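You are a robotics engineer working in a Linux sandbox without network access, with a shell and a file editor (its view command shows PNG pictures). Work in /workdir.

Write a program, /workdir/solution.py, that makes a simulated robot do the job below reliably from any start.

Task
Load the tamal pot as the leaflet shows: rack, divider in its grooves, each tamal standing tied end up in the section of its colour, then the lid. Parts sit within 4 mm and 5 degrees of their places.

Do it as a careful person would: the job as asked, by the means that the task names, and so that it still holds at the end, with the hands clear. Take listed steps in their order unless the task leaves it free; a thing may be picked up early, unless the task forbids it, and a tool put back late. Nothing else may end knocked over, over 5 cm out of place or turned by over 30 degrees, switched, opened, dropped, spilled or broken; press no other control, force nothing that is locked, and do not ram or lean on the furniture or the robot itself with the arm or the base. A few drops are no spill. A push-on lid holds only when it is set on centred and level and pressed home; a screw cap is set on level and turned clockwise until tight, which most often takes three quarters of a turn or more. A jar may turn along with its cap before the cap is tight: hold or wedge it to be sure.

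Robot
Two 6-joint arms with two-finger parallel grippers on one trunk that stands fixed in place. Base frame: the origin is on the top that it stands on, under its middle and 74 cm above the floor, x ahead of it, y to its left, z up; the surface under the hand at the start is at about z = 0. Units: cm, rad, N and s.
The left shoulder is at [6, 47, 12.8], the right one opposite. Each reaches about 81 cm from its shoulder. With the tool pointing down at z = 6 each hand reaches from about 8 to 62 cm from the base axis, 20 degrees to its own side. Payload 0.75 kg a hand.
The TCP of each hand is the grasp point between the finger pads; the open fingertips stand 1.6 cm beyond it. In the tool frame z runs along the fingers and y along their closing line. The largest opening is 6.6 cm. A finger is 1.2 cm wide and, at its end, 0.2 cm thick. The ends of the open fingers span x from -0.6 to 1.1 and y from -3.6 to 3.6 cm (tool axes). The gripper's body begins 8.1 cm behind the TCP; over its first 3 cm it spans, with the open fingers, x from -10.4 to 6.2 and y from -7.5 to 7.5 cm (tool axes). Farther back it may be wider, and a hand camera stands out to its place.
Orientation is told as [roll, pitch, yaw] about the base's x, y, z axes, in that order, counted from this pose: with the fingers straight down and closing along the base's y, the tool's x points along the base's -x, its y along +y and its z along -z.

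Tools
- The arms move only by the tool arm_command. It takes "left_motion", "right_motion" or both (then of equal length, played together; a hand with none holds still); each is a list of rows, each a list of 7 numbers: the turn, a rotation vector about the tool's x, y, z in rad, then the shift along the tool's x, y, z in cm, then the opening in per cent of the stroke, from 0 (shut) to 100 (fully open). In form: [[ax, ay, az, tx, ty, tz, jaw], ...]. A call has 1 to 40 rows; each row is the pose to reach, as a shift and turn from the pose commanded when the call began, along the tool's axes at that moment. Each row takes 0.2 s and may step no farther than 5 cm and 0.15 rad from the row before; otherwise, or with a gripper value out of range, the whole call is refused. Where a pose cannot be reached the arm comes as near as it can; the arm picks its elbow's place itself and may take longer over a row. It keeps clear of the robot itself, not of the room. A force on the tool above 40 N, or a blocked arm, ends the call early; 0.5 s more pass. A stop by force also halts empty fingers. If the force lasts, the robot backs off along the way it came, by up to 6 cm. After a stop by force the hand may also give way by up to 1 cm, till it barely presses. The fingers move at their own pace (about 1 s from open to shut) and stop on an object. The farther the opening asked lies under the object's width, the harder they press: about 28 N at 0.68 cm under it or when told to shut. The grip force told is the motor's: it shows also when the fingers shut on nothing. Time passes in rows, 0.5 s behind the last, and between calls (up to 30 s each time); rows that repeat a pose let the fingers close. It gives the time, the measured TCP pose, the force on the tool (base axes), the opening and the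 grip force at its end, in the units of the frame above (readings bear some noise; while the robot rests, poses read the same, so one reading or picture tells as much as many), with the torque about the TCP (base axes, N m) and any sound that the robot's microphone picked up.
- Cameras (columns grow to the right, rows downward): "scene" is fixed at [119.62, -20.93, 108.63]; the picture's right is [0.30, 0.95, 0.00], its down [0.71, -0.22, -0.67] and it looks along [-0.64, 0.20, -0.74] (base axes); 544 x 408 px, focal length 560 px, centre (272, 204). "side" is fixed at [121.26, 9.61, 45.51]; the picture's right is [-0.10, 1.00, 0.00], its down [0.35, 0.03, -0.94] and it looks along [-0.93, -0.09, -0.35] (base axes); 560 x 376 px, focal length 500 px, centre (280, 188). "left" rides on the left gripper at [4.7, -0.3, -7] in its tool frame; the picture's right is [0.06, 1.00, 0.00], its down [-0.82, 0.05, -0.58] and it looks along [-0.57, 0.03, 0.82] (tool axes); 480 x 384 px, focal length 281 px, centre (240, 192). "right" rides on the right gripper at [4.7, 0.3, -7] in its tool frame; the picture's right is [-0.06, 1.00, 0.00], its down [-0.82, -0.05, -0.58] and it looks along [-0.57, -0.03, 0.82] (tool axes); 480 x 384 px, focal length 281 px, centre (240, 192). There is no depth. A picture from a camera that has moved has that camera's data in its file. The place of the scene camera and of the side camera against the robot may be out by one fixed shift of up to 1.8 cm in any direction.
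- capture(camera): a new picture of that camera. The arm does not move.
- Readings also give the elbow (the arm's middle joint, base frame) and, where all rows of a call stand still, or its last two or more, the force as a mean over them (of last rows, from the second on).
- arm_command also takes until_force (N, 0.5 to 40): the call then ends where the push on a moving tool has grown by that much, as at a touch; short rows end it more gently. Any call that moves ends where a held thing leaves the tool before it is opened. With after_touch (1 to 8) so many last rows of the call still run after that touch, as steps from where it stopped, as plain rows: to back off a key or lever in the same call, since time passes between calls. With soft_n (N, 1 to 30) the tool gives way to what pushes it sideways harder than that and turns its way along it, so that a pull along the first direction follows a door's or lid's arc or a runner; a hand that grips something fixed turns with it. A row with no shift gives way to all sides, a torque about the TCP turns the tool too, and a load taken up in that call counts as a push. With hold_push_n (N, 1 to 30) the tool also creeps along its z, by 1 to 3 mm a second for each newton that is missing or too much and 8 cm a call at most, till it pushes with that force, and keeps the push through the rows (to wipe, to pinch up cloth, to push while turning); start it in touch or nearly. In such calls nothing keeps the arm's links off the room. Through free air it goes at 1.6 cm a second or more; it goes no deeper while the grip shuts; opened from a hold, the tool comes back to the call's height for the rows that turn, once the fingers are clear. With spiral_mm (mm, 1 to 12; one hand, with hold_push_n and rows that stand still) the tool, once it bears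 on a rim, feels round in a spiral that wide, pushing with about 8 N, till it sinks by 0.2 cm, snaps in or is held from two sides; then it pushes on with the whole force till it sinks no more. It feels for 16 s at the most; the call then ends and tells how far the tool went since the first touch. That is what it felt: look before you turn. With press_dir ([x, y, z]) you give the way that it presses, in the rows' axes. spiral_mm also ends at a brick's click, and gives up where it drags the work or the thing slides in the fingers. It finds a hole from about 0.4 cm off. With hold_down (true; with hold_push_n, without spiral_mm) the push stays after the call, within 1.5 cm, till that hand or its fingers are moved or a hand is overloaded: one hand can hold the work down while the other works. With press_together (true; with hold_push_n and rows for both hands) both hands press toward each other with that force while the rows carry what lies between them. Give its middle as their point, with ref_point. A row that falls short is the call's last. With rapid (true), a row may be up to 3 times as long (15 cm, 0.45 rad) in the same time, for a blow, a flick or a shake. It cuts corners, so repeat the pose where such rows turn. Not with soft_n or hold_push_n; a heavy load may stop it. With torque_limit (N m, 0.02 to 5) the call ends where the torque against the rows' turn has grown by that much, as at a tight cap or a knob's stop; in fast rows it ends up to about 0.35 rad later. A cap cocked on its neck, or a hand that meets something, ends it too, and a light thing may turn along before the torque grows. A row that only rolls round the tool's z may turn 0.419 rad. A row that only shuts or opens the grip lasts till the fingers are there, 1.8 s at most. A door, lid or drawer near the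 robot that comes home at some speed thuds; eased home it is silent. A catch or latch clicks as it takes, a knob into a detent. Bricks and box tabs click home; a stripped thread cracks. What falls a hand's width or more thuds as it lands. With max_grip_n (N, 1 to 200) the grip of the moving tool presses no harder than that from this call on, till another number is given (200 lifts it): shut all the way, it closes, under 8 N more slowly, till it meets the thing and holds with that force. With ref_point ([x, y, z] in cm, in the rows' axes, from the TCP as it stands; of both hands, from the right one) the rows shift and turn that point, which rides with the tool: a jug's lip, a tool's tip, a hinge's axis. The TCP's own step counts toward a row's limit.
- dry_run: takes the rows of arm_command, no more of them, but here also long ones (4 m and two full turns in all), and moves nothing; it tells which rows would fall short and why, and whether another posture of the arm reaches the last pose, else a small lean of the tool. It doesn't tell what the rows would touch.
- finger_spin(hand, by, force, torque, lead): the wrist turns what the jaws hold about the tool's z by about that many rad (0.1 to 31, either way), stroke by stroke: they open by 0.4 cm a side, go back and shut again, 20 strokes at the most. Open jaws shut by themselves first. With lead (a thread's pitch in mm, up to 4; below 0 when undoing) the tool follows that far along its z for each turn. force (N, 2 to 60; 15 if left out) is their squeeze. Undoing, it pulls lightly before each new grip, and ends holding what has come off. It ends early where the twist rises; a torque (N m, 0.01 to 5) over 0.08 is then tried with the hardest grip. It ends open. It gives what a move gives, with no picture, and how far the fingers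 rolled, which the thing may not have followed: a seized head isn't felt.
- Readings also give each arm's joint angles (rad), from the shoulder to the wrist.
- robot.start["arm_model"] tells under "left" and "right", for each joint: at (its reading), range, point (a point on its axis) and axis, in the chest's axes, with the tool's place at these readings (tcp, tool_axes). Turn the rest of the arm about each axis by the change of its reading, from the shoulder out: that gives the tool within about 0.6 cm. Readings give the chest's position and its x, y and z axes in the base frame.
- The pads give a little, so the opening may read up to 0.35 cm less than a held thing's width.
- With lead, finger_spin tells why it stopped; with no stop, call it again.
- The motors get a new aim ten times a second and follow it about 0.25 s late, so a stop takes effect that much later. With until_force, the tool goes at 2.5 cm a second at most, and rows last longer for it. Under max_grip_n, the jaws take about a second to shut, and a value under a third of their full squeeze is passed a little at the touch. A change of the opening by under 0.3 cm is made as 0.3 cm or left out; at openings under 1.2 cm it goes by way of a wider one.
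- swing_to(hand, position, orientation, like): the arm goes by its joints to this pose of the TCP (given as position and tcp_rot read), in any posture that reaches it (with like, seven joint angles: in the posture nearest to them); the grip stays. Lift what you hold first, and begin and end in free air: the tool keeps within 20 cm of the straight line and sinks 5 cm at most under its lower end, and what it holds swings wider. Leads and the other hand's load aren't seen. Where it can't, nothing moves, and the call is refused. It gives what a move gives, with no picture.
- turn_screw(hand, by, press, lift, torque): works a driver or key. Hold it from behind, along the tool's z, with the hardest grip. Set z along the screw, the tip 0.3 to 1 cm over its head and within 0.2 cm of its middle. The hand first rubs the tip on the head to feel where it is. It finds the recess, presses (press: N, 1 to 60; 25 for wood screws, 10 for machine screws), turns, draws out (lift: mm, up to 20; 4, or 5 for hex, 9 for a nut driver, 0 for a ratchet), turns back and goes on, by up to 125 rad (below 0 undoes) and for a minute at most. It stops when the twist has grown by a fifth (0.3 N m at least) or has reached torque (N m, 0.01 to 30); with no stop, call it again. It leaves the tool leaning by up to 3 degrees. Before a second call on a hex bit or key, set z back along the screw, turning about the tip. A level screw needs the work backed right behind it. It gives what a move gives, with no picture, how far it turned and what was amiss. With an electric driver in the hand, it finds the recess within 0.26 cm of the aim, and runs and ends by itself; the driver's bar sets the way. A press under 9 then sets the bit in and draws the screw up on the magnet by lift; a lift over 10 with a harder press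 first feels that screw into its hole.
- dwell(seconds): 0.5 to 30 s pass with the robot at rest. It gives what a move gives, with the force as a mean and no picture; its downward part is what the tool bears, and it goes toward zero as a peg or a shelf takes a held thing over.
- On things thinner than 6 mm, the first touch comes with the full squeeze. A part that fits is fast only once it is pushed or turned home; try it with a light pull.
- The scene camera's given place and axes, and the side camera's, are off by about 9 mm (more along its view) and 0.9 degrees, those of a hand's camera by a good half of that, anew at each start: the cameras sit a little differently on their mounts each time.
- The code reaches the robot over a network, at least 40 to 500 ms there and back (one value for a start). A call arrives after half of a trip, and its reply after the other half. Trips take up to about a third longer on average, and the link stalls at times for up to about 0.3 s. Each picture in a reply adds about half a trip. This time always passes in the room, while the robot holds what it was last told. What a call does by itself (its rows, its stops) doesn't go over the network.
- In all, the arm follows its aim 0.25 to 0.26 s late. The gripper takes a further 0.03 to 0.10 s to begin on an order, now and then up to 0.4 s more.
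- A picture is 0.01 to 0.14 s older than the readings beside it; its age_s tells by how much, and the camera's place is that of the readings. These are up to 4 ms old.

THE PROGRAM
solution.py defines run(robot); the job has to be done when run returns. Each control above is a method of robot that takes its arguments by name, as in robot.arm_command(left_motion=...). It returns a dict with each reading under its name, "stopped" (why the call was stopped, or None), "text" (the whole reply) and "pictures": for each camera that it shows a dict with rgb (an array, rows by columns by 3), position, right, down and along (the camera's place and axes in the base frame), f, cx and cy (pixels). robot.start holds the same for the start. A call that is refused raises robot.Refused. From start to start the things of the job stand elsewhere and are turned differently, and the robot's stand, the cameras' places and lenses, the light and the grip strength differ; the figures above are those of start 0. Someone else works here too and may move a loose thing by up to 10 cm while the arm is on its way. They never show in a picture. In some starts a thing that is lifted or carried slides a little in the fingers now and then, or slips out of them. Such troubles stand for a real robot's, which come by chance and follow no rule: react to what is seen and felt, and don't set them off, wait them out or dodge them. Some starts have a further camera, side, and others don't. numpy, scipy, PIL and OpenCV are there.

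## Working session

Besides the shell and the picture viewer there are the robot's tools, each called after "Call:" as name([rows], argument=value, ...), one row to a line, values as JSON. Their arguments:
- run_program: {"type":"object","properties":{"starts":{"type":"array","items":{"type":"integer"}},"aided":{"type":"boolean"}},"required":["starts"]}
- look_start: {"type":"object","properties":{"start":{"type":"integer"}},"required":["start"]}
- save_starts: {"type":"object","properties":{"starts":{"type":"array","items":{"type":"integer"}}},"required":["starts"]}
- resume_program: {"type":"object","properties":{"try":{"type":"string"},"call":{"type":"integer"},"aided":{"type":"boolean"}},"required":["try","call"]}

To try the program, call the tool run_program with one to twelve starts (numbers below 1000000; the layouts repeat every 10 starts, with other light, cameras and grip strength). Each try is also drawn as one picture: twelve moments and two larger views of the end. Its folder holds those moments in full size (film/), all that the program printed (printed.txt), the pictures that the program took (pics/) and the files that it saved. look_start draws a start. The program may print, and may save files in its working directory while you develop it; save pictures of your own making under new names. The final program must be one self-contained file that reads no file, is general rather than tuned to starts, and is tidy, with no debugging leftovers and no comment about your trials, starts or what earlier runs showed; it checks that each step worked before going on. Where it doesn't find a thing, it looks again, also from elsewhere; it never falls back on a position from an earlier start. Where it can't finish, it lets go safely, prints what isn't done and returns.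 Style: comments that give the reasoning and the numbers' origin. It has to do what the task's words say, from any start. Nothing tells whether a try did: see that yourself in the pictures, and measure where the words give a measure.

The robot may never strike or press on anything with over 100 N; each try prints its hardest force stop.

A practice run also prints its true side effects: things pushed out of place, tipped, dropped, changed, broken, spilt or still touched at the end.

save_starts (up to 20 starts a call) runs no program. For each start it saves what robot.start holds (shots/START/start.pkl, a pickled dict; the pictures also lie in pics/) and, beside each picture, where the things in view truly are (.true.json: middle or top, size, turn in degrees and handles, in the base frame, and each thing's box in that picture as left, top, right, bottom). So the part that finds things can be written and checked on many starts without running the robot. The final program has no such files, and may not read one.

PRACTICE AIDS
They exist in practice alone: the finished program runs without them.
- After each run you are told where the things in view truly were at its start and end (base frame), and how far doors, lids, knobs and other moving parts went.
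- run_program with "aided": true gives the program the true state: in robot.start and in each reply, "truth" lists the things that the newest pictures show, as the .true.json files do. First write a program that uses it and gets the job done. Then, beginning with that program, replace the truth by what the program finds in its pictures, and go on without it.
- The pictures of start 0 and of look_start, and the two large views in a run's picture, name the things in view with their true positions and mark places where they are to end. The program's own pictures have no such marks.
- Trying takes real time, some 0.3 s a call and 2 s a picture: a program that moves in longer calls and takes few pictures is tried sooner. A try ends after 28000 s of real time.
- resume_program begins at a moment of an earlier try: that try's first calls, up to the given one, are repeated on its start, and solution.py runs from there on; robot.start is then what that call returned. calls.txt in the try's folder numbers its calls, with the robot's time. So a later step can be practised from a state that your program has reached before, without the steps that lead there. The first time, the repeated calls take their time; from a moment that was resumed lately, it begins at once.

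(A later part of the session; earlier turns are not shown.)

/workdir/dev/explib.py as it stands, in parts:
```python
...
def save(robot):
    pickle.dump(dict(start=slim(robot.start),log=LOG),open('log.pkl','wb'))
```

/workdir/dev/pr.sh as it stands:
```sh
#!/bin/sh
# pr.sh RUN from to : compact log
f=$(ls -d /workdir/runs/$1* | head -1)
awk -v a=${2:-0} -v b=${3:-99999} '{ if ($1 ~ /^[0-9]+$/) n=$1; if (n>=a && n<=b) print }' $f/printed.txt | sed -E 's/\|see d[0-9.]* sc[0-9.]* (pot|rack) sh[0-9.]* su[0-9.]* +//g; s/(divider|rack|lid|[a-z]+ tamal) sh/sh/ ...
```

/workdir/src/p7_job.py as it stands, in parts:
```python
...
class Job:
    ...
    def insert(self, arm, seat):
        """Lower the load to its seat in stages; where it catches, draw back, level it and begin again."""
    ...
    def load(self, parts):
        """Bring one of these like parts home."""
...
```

Call:
run_program(starts=[5,2], aided=true)

```text
start 5: the program ran to its end; ended at 3113 s after 1154 calls; force stops 0; side effects: none; picture: runs/024_start5/film.png
truly, at the start (base frame, cm): steaming rack middle [42.8, -18.0, 7.5], turned 135.0 degrees; pot divider middle [50.2, 3.2, 5.8], turned -165.0 degrees; green tamal middle [13.4, 19.1, 6.4], turned 135.0 degrees; green tamal middle [22.6, 19.8, 6.4], turned 135.0 degrees; green tamal middle [4.2, 18.4, 6.4], turned 135.0 degrees; red tamal middle [14.1, 28.3, 6.4], turned 135.0 degrees; red tamal middle [12.7, 9.9, 6.4], turned 135.0 degrees; red tamal middle [17.7, 14.8, 6.4], turned 135.0 degrees; pink tamal middle [18.4, 24.0, 6.4], turned 135.0 degrees; pink tamal middle [9.2, 23.3, 6.4], turned 135.0 degrees; pink tamal middle [8.5, 14.1, 6.4], turned 135.0 degrees; domed lid middle [62.8, -16.8, 5.0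], turned 135.0 degrees; tamal pot middle [27.9, -1.1, 7.0], turned 135.0 degrees; tamal work board middle [36.4, -0.4, 1.5], turned 135.0 degrees; leaflet middle [21.4, -27.7, 13.3], turned 140.0 degrees
truly, at the end (base frame, cm): steaming rack middle [27.9, -1.4, 7.9], turned 137.0 degrees; pot divider middle [29.4, 0.1, 8.8], turned 135.0 degrees; green tamal middle [13.7, 19.0, 6.4], turned 160.0 degrees; green tamal middle [22.7, 19.7, 6.4], turned 122.0 degrees; green tamal middle [3.0, 17.3, 6.3], turned 135.0 degrees; red tamal middle [14.1, 28.3, 6.4], turned 153.0 degrees; red tamal middle [12.8, 9.8, 6.4], turned 156.0 degrees; red tamal middle [17.9, 14.8, 6.4], turned 114.0 degrees; pink tamal middle [18.5, 23.9, 6.4], turned 153.0 degrees; pink tamal middle [7.8, 19.5, 4.3], turned 156.0 degrees; pink tamal middle [8.6, 14.0, 6.4], turned 113.0 degrees; domed lid middle [62.8, -16.9, 5.0], turned 135.0 degrees; leaflet middle [21.4, -27.7, 13.3], turned 140.0 degrees; tamal pot middle [27.9, -1.3, 7.0], turned 135.0 degrees; tamal work board middle [36.4, -0.4, 1.5], turned 135.0 degrees
1.5  |at [-0.02  0.04  4.29] tilt [ 0.22 -0.05] yaw 60.1 [-2.2, 4.0, -1.8] 
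188 |land [-0.02 -0.03 -0.11] 
190 |see d0.03 sc0.73 pot sh0.91 su0.7  |see d0.06 sc0.14 |see d0.09 sc0.55 rack sh0.75 su1.3  |see d0.06 sc0.66 rack sh0.82 su1.7  |load sc0.55 ang1 [0. 0. 0.] divider sh0.81 su0.9  divider sh0.79 su2.4  |at [0.01 0.1  2.92] tilt [-0.01 -0.21] yaw 60.3 [0.2, 0.0, 0.3] 
194 |see d0.23 sc0.70 divider sh0.78 su0.6  |see d0.14 sc0.58 divider sh0.85 su2.5  |home [0.05 0.11 2.95] tilt [-0.31  0.11] yaw 60.0 . 
  STOP 211 stopped in row 6 (left hand): the held thing left the tool
2 lift t 1.8 [23.21 19.79 14.64] [22.8 19.8  6.4] 0 135.0
. . . . 
  STOP 252 stopped in row 9 (left hand): the held thing left the tool
7 lift t 3.1 [23.39 19.91 18.58] [22.6 19.8  6.4] 0 128.0
. . . . . . ('\n', 14, 2.81, 2.81, 2.81, 2.76, 2.78) . . . 
  STOP 351 stopped in row 8 (left hand): the held thing left the tool
18 lift t 2.3 [18.82 24.06 17.55] [18.4 24.1  6.4] 0 137.0
. . . . . . ('\n', 25, 2.81, 2.68, 2.68, 2.68, 2.7) [17.7 14.7  6.4] 0 131.0
. . . 
  STOP 453 stopped in row 6 (left hand): the held thing left the tool
29 lift t 2.3 [18.3  14.63 15.41] [17.7 14.9  6.4] 0 125.0
. . . . . ('\n', 35, 2.62, 2.62, 2.57, 2.57, 2.57) ('\n', 36, 2.63, 2.63, 2.49, 2.49, 2.5) [17.9 14.8  6.4] 0 114.0

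  STOP 530 stopped in row 8 (left hand): the held thing left the tool
37 lift t 2.4 [13.91 19.17 17.38] [13.6 19.1  6.4] 0 135.0
. . 
  STOP 555 stopped in row 6 (left hand): the held thing left the tool
40 lift t 2.0 [13.97 18.83 14.52] [13.4 19.   6.4] 0 137.0

  STOP 565 stopped in row 7 (left hand): the held thing left the tool
41 lift t 2.5 [14.02 18.81 15.66] [13.4 18.9  6.4] 0 140.0
. 
  STOP 582 stopped in row 10 (left hand): the held thing left the tool
43 lift t 3.1 [14.14 18.95 19.59] [13.4 19.1  6.4] 0 156.0
. . . ('\n', 47, 2.63, 2.53, 2.53, 2.53, 2.53) [13.7 19.   6.4] 0 160.0
. . 
  STOP 651 stopped in row 6 (left hand): the held thing left the tool
50 lift t 2.2 [14.55 28.39 15.08] [14.2 28.2  6.4] 0 136.0
. ('\n', 52, 2.83, 2.82, 2.78, 2.78, 2.78) . . . . . . . . . . . . . . . ('\n', 68, 2.8, 2.75, 2.74, 2.74, 2.74) . ('\n', 70, 2.71, 2.71, 2.67, 2.59, 2.66) . . . . . . . . . . . . . . . . . . . . . . ('\n', 93, 2.72, 2.67, 2.67, 2.67, 2.67) . ('\n', 95, 2.73, 2.65, 2.65, 2.65, 2.64) 
  STOP 1042 stopped in row 7 (left hand): the held thing left the tool
96 lift t 2.2 [ 8.99 13.76 16.67] [ 8.6 14.   6.4] 0 113.0
. . . . . . . . . . . . cycles 108
calls 1154 cpu 93

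start 2: the program ran to its end; ended at 1777 s after 729 calls; force stops 0; side effects: none; picture: runs/024_start2/film.png
truly, at the start (base frame, cm): steaming rack middle [42.8, -18.0, 7.5], turned 135.0 degrees; pot divider middle [50.2, 3.2, 5.8], turned -165.0 degrees; green tamal middle [13.4, 19.1, 6.4], turned 135.0 degrees; green tamal middle [22.6, 19.8, 6.4], turned 135.0 degrees; green tamal middle [4.2, 18.4, 6.4], turned 135.0 degrees; red tamal middle [14.1, 28.3, 6.4], turned 135.0 degrees; red tamal middle [12.7, 9.9, 6.4], turned 135.0 degrees; red tamal middle [17.7, 14.8, 6.4], turned 135.0 degrees; pink tamal middle [18.4, 24.0, 6.4], turned 135.0 degrees; pink tamal middle [9.2, 23.3, 6.4], turned 135.0 degrees; pink tamal middle [8.5, 14.1, 6.4], turned 135.0 degrees; domed lid middle [62.8, -16.8, 5.0], turned 135.0 degrees; tamal pot middle [28.0, -1.1, 7.0], turned 135.0 degrees; tamal work board middle [36.4, -0.4, 1.5], turned 135.0 degrees; leaflet middle [22.0, -28.2, 14.4], turned 119.0 degrees
truly, at the end (base frame, cm): steaming rack middle [28.0, -1.1, 7.9], turned 135.0 degrees; pot divider middle [29.6, 0.3, 8.8], turned 136.0 degrees; green tamal middle [11.4, 17.0, 5.5], turned 152.0 degrees; green tamal middle [25.6, 1.2, 9.5], turned 176.0 degrees; green tamal middle [3.9, 20.3, 6.3], turned 118.0 degrees; red tamal middle [14.2, 28.1, 6.4], turned 155.0 degrees; red tamal middle [15.1, 11.8, 5.6], turned 133.0 degrees; red tamal middle [18.9, 16.0, 6.3], turned 135.0 degrees; pink tamal middle [23.5, 3.8, 8.9], turned 175.0 degrees; pink tamal middle [9.1, 23.5, 6.4], turned 152.0 degrees; pink tamal middle [7.2, 12.8, 6.4], turned 135.0 degrees; domed lid middle [62.8, -16.8, 5.0], turned 135.0 degrees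; leaflet middle [20.7, -28.3, 14.2], turned 119.0 degrees; tamal pot middle [28.0, -1.1, 7.0], turned 135.0 degrees; tamal work board middle [36.4, -0.4, 1.5], turned 135.0 degrees
35.0

  STOP 151 stopped in row 9 (left hand): the held thing left the tool
5 back t 11.8 [23.05  7.29 23.69] [ 9.2 23.3  6.4] 0 135.0

  STOP 162 stopped in row 8 (left hand): the held thing left the tool
6 lift t 2.2 [18.19 14.   16.53] [18.9 16.   6.3] 26 135.0

  STOP 173 stopped in row 5 (left hand): the held thing left the tool
7 lift t 1.7 [13.88 18.09 13.19] [13.4 18.9  6.4] 0 135.0

  STOP 182 stopped in row 4 (left hand): the held thing left the tool
8 lift t 1.4 [13.79 18.25 12.33] [13.4 18.9  6.4] 0 135.0

  STOP 191 stopped in row 5 (left hand): the held thing left the tool
9 lift t 1.6 [13.98 18.02 13.43] [13.4 18.9  6.4] 0 135.0

  STOP 201 stopped in row 4 (left hand): the held thing left the tool
10 lift t 1.3 [13.83 18.3  12.56] [13.4 18.9  6.4] 0 134.0

  STOP 210 stopped in row 6 (left hand): the held thing left the tool
11 lift t 1.8 [13.96 18.23 14.24] [13.4 18.9  6.4] 0 134.0
. . . . . . . 
  STOP 280 stopped in row 9 (left hand): the held thing left the tool
19 lift t 2.4 [14.68 27.96 18.68] [14.2 28.2  6.4] 0 133.0
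('\n', 20, 2.77, 2.77, 2.77, 2.77, 2.54) [14.2 28.2  6.4] 0 135.0

  STOP 302 stopped in row 7 (left hand): the held thing left the tool
21 lift t 2.4 [14.8  27.77 16.48] [14.1 28.2  6.4] 0 140.0
. . . . . ('\n', 27, 2.69, 2.69, 2.69, 2.57, 2.57) [14.2 28.2  6.4] 0 154.0
. . . 
  STOP 395 stopped in row 5 (left hand): the held thing left the tool
31 lift t 2.0 [ 9.49 22.78 13.99] [ 9.3 23.3  6.4] 0 134.0
. 
  STOP 412 stopped in row 4 (left hand): the held thing left the tool
33 lift t 1.3 [ 9.45 22.96 12.24] [ 9.2 23.4  6.4] 0 136.0
. . . . . . . . ('\n', 42, 2.69, 2.69, 2.69, 2.69, 2.57) [ 9.1 23.5  6.4] 0 152.0

  STOP 504 stopped in row 7 (left hand): the held thing left the tool
43 lift t 3.1 [13.15  8.76 16.25] [15.1 11.7  5.6] 57 133.0
. . . . . . . . . . . . . 
  STOP 625 stopped in row 5 (left hand): the held thing left the tool
57 lift t 1.4 [ 4.42 17.68 13.04] [ 4.2 18.2  6.4] 0 135.0
. 
  STOP 642 stopped in row 5 (left hand): the held thing left the tool
59 lift t 2.0 [ 4.45 17.74 14.04] [ 4.2 18.2  6.4] 0 135.0

  STOP 651 stopped in row 11 (left hand): the held thing left the tool
60 lift t 2.9 [ 4.34 17.82 20.48] [ 4.2 18.3  6.4] 0 135.0
('\n', 61, 2.69, 2.69, 2.69, 2.65, 2.54) [ 4.4 18.3  6.4] 0 136.0
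('\n', 62, 2.85, 2.85, 2.85, 2.85, 2.73) [ 4.4 18.4  6.4] 0 137.0
. . . ('\n', 66, 2.89, 2.89, 2.77, 2.77, 2.77) [ 4.4 18.3  6.4] 0 136.0
('\n', 67, 2.85, 2.85, 2.85, 2.65, 2.81) cycles 67
calls 729 cpu 75
```

```bash
cd /workdir && grep -a -n -A1 STOP runs/024_start2/printed.txt | head -20; python3 - <<'E'
from PIL import Image
import glob
ims=[Image.open(sorted(glob.glob(f'runs/024_start{s}/film/*'))[-1]) for s in (5,2)]
print(ims[0].size)
W=Image.new('RGB',(1600,800))
for i,im in enumerate(ims): W.paste(im.crop((170,70,400,300)).resize((800,800),Image.BICUBIC),(800*i,0))
W.save('tmp/m.png')
E
```

```text
49:  STOP 118 stopped in row 4 (left hand): the held thing left the tool
50-2 lift t 1.9 [23.38 18.64 12.7 ] [22.5 19.6  6.4] 0 136.0
--
52:  STOP 127 stopped in row 5 (left hand): the held thing left the tool
53-3 lift t 1.9 [23.35 18.88 13.49] [22.5 19.6  6.4] 0 134.0
--
55:  STOP 137 stopped in row 13 (left hand): the held thing left the tool
56-4 out t 8.1 [25.19 -0.99 24.43] [13.4 19.1  6.4] 0 135.0
--
58:  STOP 151 stopped in row 9 (left hand): the held thing left the tool
59-5 back t 11.8 [23.05  7.29 23.69] [ 9.2 23.3  6.4] 0 135.0
--
61:  STOP 162 stopped in row 8 (left hand): the held thing left the tool
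62-6 lift t 2.2 [18.19 14.   16.53] [18.9 16.   6.3] 26 135.0
--
64:  STOP 173 stopped in row 5 (left hand): the held thing left the tool
65-7 lift t 1.7 [13.88 18.09 13.19] [13.4 18.9  6.4] 0 135.0
--
67:  STOP 182 stopped in row 4 (left hand): the held thing left the tool
68-8 lift t 1.4 [13.79 18.25 12.33] [13.4 18.9  6.4] 0 135.0
(640, 400)
```

View /workdir/tmp/m.png

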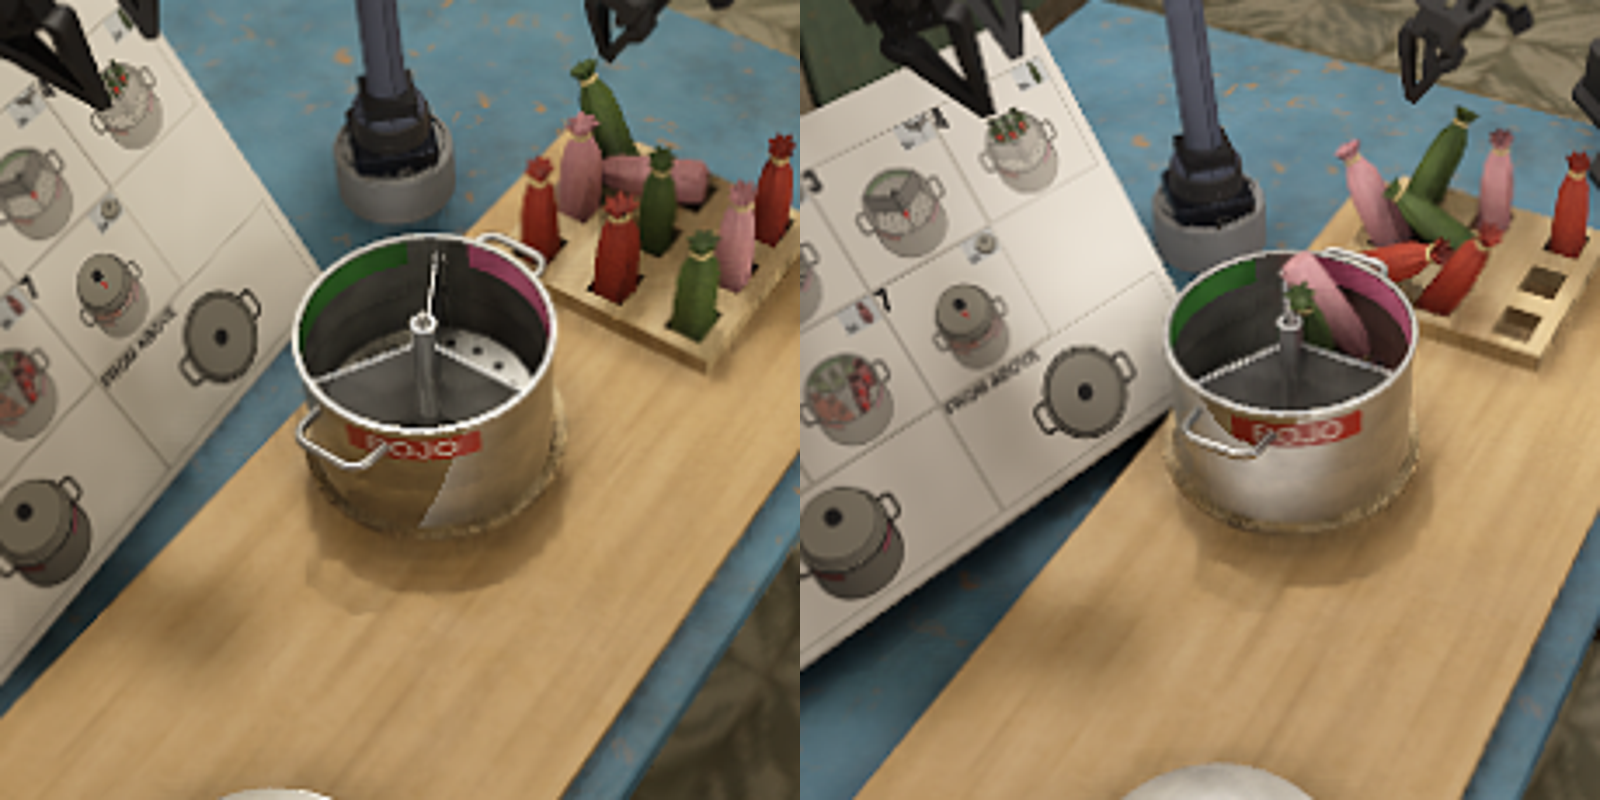

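```bash
cd /workdir && python3 - <<'E'
import pickle,numpy as np,re,sys
sys.path.insert(0,'dev'); import state
np.set_printoptions(precision=2,suppress=True,linewidth=200)
G,D=state.load('024_start2'); L=D['log']
for i,(n,k,r) in enumerate(L):
    if i>100 and n=='arm_command' and k.get('max_grip_n')==5:
        nx=L[i+1][2]
        print(i+1,'pos',r['left_position'],'gap',r['left_finger_gap'],r['left_gripper_force'],'F',r['left_force'],'|',nx['left_finger_gap'],nx['left_gripper_force'],'STOP' if nx['stopped'] else '')
E
```

```text
109 pos [22.5, 19.79, 10.7] gap 2.65 5.4 F [-0.1, -0.4, -0.1] | 2.65 5.4 
117 pos [22.43, 19.58, 10.75] gap 2.5 5.1 F [-0.8, 0.9, 0.5] | 0.12 0.0 STOP
126 pos [22.54, 19.67, 10.86] gap 2.65 3.3 F [-0.5, 0.1, -0.4] | 0.27 0.3 STOP
135 pos [22.35, 19.77, 10.76] gap 2.92 3.0 F [0.6, -0.9, -1.0] | 2.69 4.0 
148 pos [18.3, 24.07, 10.94] gap 2.77 5.3 F [0.7, 0.2, 0.6] | 2.77 4.6 
161 pos [17.6, 14.88, 10.51] gap 2.65 3.4 F [0.2, -0.4, 0.8] | 0.66 0.1 STOP
172 pos [13.35, 19.14, 10.67] gap 2.61 3.7 F [0.7, -1.2, 0.9] | 1.29 0.0 STOP
181 pos [13.29, 19.11, 10.71] gap 2.69 4.2 F [0.9, -1.8, 0.4] | 2.22 0.2 STOP
190 pos [13.4, 19.03, 10.85] gap 2.57 5.0 F [1.0, -1.5, -0.4] | 1.91 4.6 STOP
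200 pos [13.31, 19.15, 10.79] gap 2.81 3.8 F [0.1, -0.3, 1.7] | 2.26 4.8 STOP
209 pos [13.31, 19.11, 10.87] gap 2.69 3.3 F [0.1, -0.8, -0.2] | 1.09 0.4 STOP
218 pos [13.43, 19.19, 10.73] gap 2.85 5.4 F [1.0, -1.5, 0.3] | 2.85 4.8 
226 pos [13.23, 19.23, 10.71] gap 0.0 17.5 F [0.8, -1.1, -0.5] | 0.0 16.5 
234 pos [13.36, 19.18, 10.82] gap 0.0 16.7 F [0.3, -0.3, 0.9] | 0.0 17.2 
242 pos [13.24, 19.21, 10.59] gap 0.04 0.1 F [-0.3, -0.2, -1.3] | 0.04 0.0 
251 pos [13.28, 19.21, 10.73] gap 0.0 13.9 F [0.0, 0.0, 0.5] | 0.0 13.6 
260 pos [13.26, 19.36, 10.58] gap 0.0 12.1 F [-0.5, -1.0, -0.4] | 0.0 12.0 
268 pos [13.43, 19.12, 10.82] gap 0.0 17.2 F [1.2, -1.2, 0.2] | 0.0 17.4 
279 pos [13.94, 28.39, 10.69] gap 2.89 3.7 F [1.0, 0.0, 0.3] | 1.72 0.0 STOP
288 pos [14.01, 28.24, 10.91] gap 2.77 5.3 F [-0.3, -0.1, -1.0] | 2.77 4.8 
301 pos [14.07, 28.32, 10.82] gap 2.89 4.8 F [0.5, -0.4, -1.0] | 0.86 0.0 STOP
310 pos [13.96, 28.3, 10.84] gap 2.85 4.0 F [0.8, -0.3, 0.5] | 2.85 4.0 
318 pos [13.81, 28.39, 10.79] gap 2.77 4.8 F [-1.5, 0.7, -0.8] | 2.77 4.0 
326 pos [13.81, 28.46, 10.59] gap 2.77 3.8 F [0.0, -0.7, -1.4] | 2.77 4.2 
334 pos [13.77, 28.47, 10.69] gap 2.73 4.2 F [-0.1, -0.3, 0.0] | 2.73 4.5 
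342 pos [13.88, 28.34, 10.79] gap 2.69 4.4 F [-1.3, 0.7, -0.2] | 2.69 4.2 
350 pos [13.85, 28.31, 10.74] gap 2.69 4.4 F [-0.2, -0.6, 0.1] | 2.69 4.0 
363 pos [14.1, 28.22, 10.88] gap 2.65 4.7 F [-0.9, 0.6, -0.6] | 2.65 4.3 
372 pos [13.96, 28.38, 10.64] gap 2.73 4.8 F [-0.5, 0.2, -0.1] | 2.73 4.9 
382 pos [13.92, 28.33, 10.86] gap 2.65 4.6 F [-0.6, 0.4, -0.2] | 2.65 3.7 
394 pos [9.0, 23.6, 10.66] gap 2.73 3.9 F [0.1, -0.7, 0.5] | 1.44 0.1 STOP
403 pos [8.85, 23.78, 10.61] gap 2.5 5.3 F [0.2, 0.1, 0.2] | 2.5 5.6 
411 pos [9.0, 23.77, 10.65] gap 2.81 2.5 F [0.1, 0.8, -0.6] | 2.57 3.5 STOP
420 pos [9.13, 23.89, 10.91] gap 2.77 5.1 F [-0.2, -0.9, 0.2] | 2.77 4.1 
428 pos [8.92, 24.1, 10.63] gap 2.77 5.4 F [-1.0, -1.3, 0.0] | 2.77 5.3 
436 pos [9.07, 23.96, 10.71] gap 2.77 4.5 F [-1.3, -0.1, -0.2] | 2.77 4.1 
444 pos [9.02, 24.04, 10.72] gap 2.73 5.2 F [-0.1, 0.8, 0.0] | 2.73 4.9 
452 pos [9.09, 24.02, 10.67] gap 2.73 4.7 F [-0.5, 1.5, 0.6] | 2.73 4.8 
460 pos [8.98, 23.91, 10.79] gap 2.73 4.0 F [-0.4, -0.2, -0.3] | 2.73 4.2 
468 pos [9.02, 23.93, 10.79] gap 2.69 3.8 F [0.1, 0.1, 0.3] | 2.69 4.3 
478 pos [9.04, 23.95, 10.83] gap 2.65 4.1 F [1.1, -1.3, 0.0] | 2.65 3.9 
486 pos [8.95, 24.03, 10.69] gap 2.69 3.7 F [0.2, -1.1, -0.1] | 2.69 4.1 
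503 pos [12.81, 10.07, 10.76] gap 2.54 5.3 F [0.6, -1.9, 0.5] | 0.0 0.1 STOP
513 pos [8.46, 14.47, 10.63] gap 0.0 0.0 F [-0.6, -0.9, 0.9] | 0.0 0.0 
521 pos [8.48, 14.25, 10.83] gap 0.0 0.0 F [-1.0, -0.6, -0.2] | 0.0 0.1 
529 pos [8.38, 14.26, 10.82] gap 0.08 0.1 F [0.7, 0.4, -0.5] | 0.08 0.1 
538 pos [8.43, 14.21, 10.63] gap 0.0 0.1 F [0.3, 0.1, -0.2] | 0.0 0.0 
546 pos [8.53, 14.16, 10.76] gap 0.0 0.1 F [-0.4, -0.7, -0.2] | 0.0 0.0 
554 pos [8.4, 14.17, 10.89] gap 0.0 17.1 F [0.7, 1.6, -0.1] | 0.0 18.0 
562 pos [8.5, 14.25, 10.71] gap 0.08 0.0 F [1.1, 1.7, -0.4] | 0.08 0.1 
570 pos [8.5, 14.17, 10.87] gap 0.0 17.5 F [0.2, 0.3, 0.4] | 0.0 17.3 
578 pos [8.5, 14.18, 10.78] gap 0.0 0.0 F [1.9, -0.5, 0.8] | 0.0 0.0 
586 pos [8.47, 14.14, 10.87] gap 0.0 17.7 F [-0.8, -0.8, -0.2] | 0.0 17.4 
594 pos [8.37, 14.18, 10.8] gap 0.0 17.2 F [0.2, -0.9, -0.7] | 0.0 17.6 
603 pos [8.4, 14.2, 10.79] gap 0.0 17.3 F [-0.2, -0.1, 0.5] | 0.0 17.1 
616 pos [4.22, 18.81, 10.62] gap 2.69 4.6 F [-0.1, 1.7, 0.0] | 2.69 4.6 
624 pos [4.23, 18.67, 10.69] gap 2.57 3.4 F [-0.4, -0.5, -1.0] | 1.79 2.1 STOP
633 pos [4.22, 18.66, 10.57] gap 2.77 5.2 F [-0.2, -1.5, 1.0] | 2.77 4.4 
641 pos [4.24, 18.66, 10.89] gap 2.69 3.6 F [-0.4, 2.0, -0.9] | 0.59 0.1 STOP
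650 pos [4.26, 18.69, 10.7] gap 2.81 3.0 F [0.9, -0.2, 0.6] | 0.31 0.1 STOP
659 pos [4.18, 18.79, 10.65] gap 2.69 4.4 F [0.0, 0.2, 0.0] | 2.69 4.1 
672 pos [4.7, 18.88, 10.74] gap 2.85 3.3 F [-0.7, 1.0, 0.5] | 2.85 3.8 
685 pos [4.51, 19.09, 10.58] gap 2.89 3.9 F [0.1, -1.8, -0.5] | 2.89 3.5 
693 pos [4.5, 18.87, 10.85] gap 2.81 5.0 F [-0.8, -0.4, 0.0] | 2.81 4.8 
701 pos [4.55, 19.0, 10.71] gap 2.89 3.5 F [0.7, 0.0, -0.1] | 2.89 3.3 
709 pos [4.67, 19.19, 10.64] gap 2.89 3.6 F [0.9, -0.1, 0.2] | 2.89 4.3 
722 pos [4.76, 19.03, 10.65] gap 2.85 4.4 F [0.9, 0.5, 0.2] | 2.85 4.9 
```

```bash
cd /workdir && W=250 dev/pr.sh 018_start2 1 40 | head -40; W=200 dev/pr.sh 018_start2 100 200 | head -40
```

```text
4 fingers sh0.77 su2.3 
12 fingers sh0.86 su2.0 
19 |disc red tamal sc0.62 [17.99 14.68] sh0.71 su0.3 
21 |disc green tamal sc0.43 [12.98 19.02] sh0.71 su0.3 |disc green tamal sc0.40 [22.95 19.83] sh0.64 su0.6 |disc green tamal sc0.34 [ 3.22 18.5 ] sh0.45 su0.8 REJ |disc green tamal sc0.22 [11.25 17. ] |see d0.24 sc0.59 sh0.68 su2.8 |disc red tamal sc
23 |see d0.28 sc0.36 sh0.53 su2.8 |see d0.14 sc0.37 sh0.53 su2.3 |disc green tamal sc0.29 [ 4.05 17.8 ] |see d0.13 sc0.58 sh0.68 su1.4 |see d0.13 sc0.58 sh0.68 su2.0 |disc red tamal sc0.45 [14.94 28.5 ] sh0.51 su1.0 |disc pink tamal sc0.52 [19.07 23.
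25 |disc green tamal sc0.50 [ 4.33 17.87] sh0.66 su0.6 
27 |see d0.29 sc0.39 sh0.62 su2.6 |see d0.14 sc0.38 sh0.65 su1.5 |see d0.24 sc0.28 sh0.53 su2.8 |see d0.11 sc0.57 sh0.71 su0.9 |see d0.12 sc0.64 sh0.86 su1.5 |see d0.10 sc0.47 sh0.38 su1.7 REJ |disc red tamal sc0.48 [14.87 28.15] sh0.50 su0.3 |see d0
29 |see d0.28 sc0.42 sh0.57 su2.2 |see d0.13 sc0.38 sh0.64 su1.5 |see d0.12 sc0.39 sh0.47 su1.8 |see d0.10 sc0.52 sh0.68 su1.2 |see d0.10 sc0.61 sh0.72 su0.8 |see d0.09 sc0.53 sh0.54 su1.8 |see d0.08 sc0.43 sh0.61 su0.7 |see d0.08 sc0.45 sh0.71 su0.3
== rack risk 0.3 right yaw 60 lean 25 seat 149 [ 42.33 -17.58 1.21] 
40 |gap 0.7 
100 |land [-0.17 -0.03 0.05] 
102 |see d0.06 sc0.10 |load sc0.52 ang0 [0. 0. 0.1] sh0.81 su0.8 sh0.82 su1.6 |at [-0.19 -0.01 3.07] tilt [ 0.19 -0.26] yaw -179.7 [0.2, 1.2, -1.2] 
106 |see d0.23 sc0.63 sh0.79 su0.8 |see d0.15 sc0.58 sh0.73 su2.1 |home [-0.13 0.01 2.95] tilt [0.19 0.04] yaw -179.6 
== green tamal risk 3.7 left yaw -136 lean 30 seat 0 [23.67 19.18 1.18] 
110 |see d0.28 sc0.33 sh0.50 su0.8 
112 |see d0.10 sc0.45 sh0.68 su2.0 
114 |gap 2.57 STOP 116 stopped in row 20 (left hand): the held thing left the tool; the commanded pose is now the measured one

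TROUBLE the left arm was stopped in row 20 (left hand): the held thing left the tool

119 |disc green tamal sc0.14 [21.75 20.19] 
121 |disc green tamal sc0.12 [14.67 21.1 ] 
124 |disc green tamal sc0.05 [23.16 9.34] 
126 |disc green tamal sc0.10 [6.72 2.73] 
128 |disc green tamal sc0.45 [22.98 16.03] sh0.62 su1.7 
== green tamal risk 3.7 left yaw -136 lean 30 seat 0 [ 4.62 17.84 1.2 ] 
132 |see d0.27 sc0.30 sh0.36 su1.1 REJ 
TROUBLE the green tamal is no longer where it was

135 |see d0.33 sc0.46 sh0.64 su0.4 
== green tamal risk 3.7 left yaw 44 lean 30 seat 180 [ 4.62 17.83 1.2 ] 
139 |see d0.25 sc0.37 sh0.51 su1.3 
142 |see d0.11 sc0.44 sh0.60 su2.9 
144 |gap 2.69 
148 |load sc0.38 ang-2 [-0.1 0. -0. ] sh0.61 su1.7 sh0.54 su0.8 |at [ 5.04 3.88 15.16] tilt [ 0.33 -2.73] yaw 179.0 [0.6, -1.8, 1.3] 
150 |to [4.62 3.42 4.3 ] 
153 |load sc0.26 ang0 [-0.1 0. -0. ] sh0.58 su0.8 sh0.42 su1.0 REJ |at [4.48 3.2 4.19] tilt [-0.1 0.06] yaw -179.5 [0.1, -0.5, -0.9] 
155 |land [-0.06 -0.02 0.15] 
157 |load sc0.22 ang-2 [-0.1 0. 0.1] sh0.00 su0.0 REJ sh0.43 su1.9 REJ |at [4.54 3.43 3.19] tilt [ 0.1 -0.21] yaw -179.9 [-1.7, 0.8, 0.5] 
161 |see d0.23 sc0.25 sh0.52 su0.5 |see d0.15 sc0.30 sh0.50 su1.6 |home [4.59 3.42 3.16] tilt [-0.05 -0.3 ] yaw -179.3 
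== green tamal risk 3.7 left yaw -190 lean 20 seat 180 [22.54 15.95 1.2 ] 
166 |see d0.38 sc0.17 
TROUBLE the green tamal is no longer where it was

169 |see d0.41 sc0.30 sh0.22 su1.8 REJ |disc green tamal sc0.29 [23.21 15.05] 
171 |see d0.41 sc0.11 |disc green tamal sc0.11 [22.7 15.48] 
174 |see d0.42 sc0.10 |disc green tamal sc0.08 [11.14 6.77] 
176 |see d0.44 sc0.11 |disc green tamal sc0.14 [14.89 14.8 ] 
178 |see d0.41 sc0.39 sh0.46 su1.2 
== green tamal risk 3.7 left yaw -189 lean 20 seat 180 [22.53 16.07 1.2 ] 
```

```bash
cd /workdir && RAW=1 SC=1.1 python3 dev/replay.py 018_start2 21 132 142 160 161 128 >/dev/null; cp tmp/m.png tmp/m1.png; SC=1.1 python3 dev/replay.py 018_start2 21 132 142 160 161 128 >/dev/null
```

```text
(no output)
```

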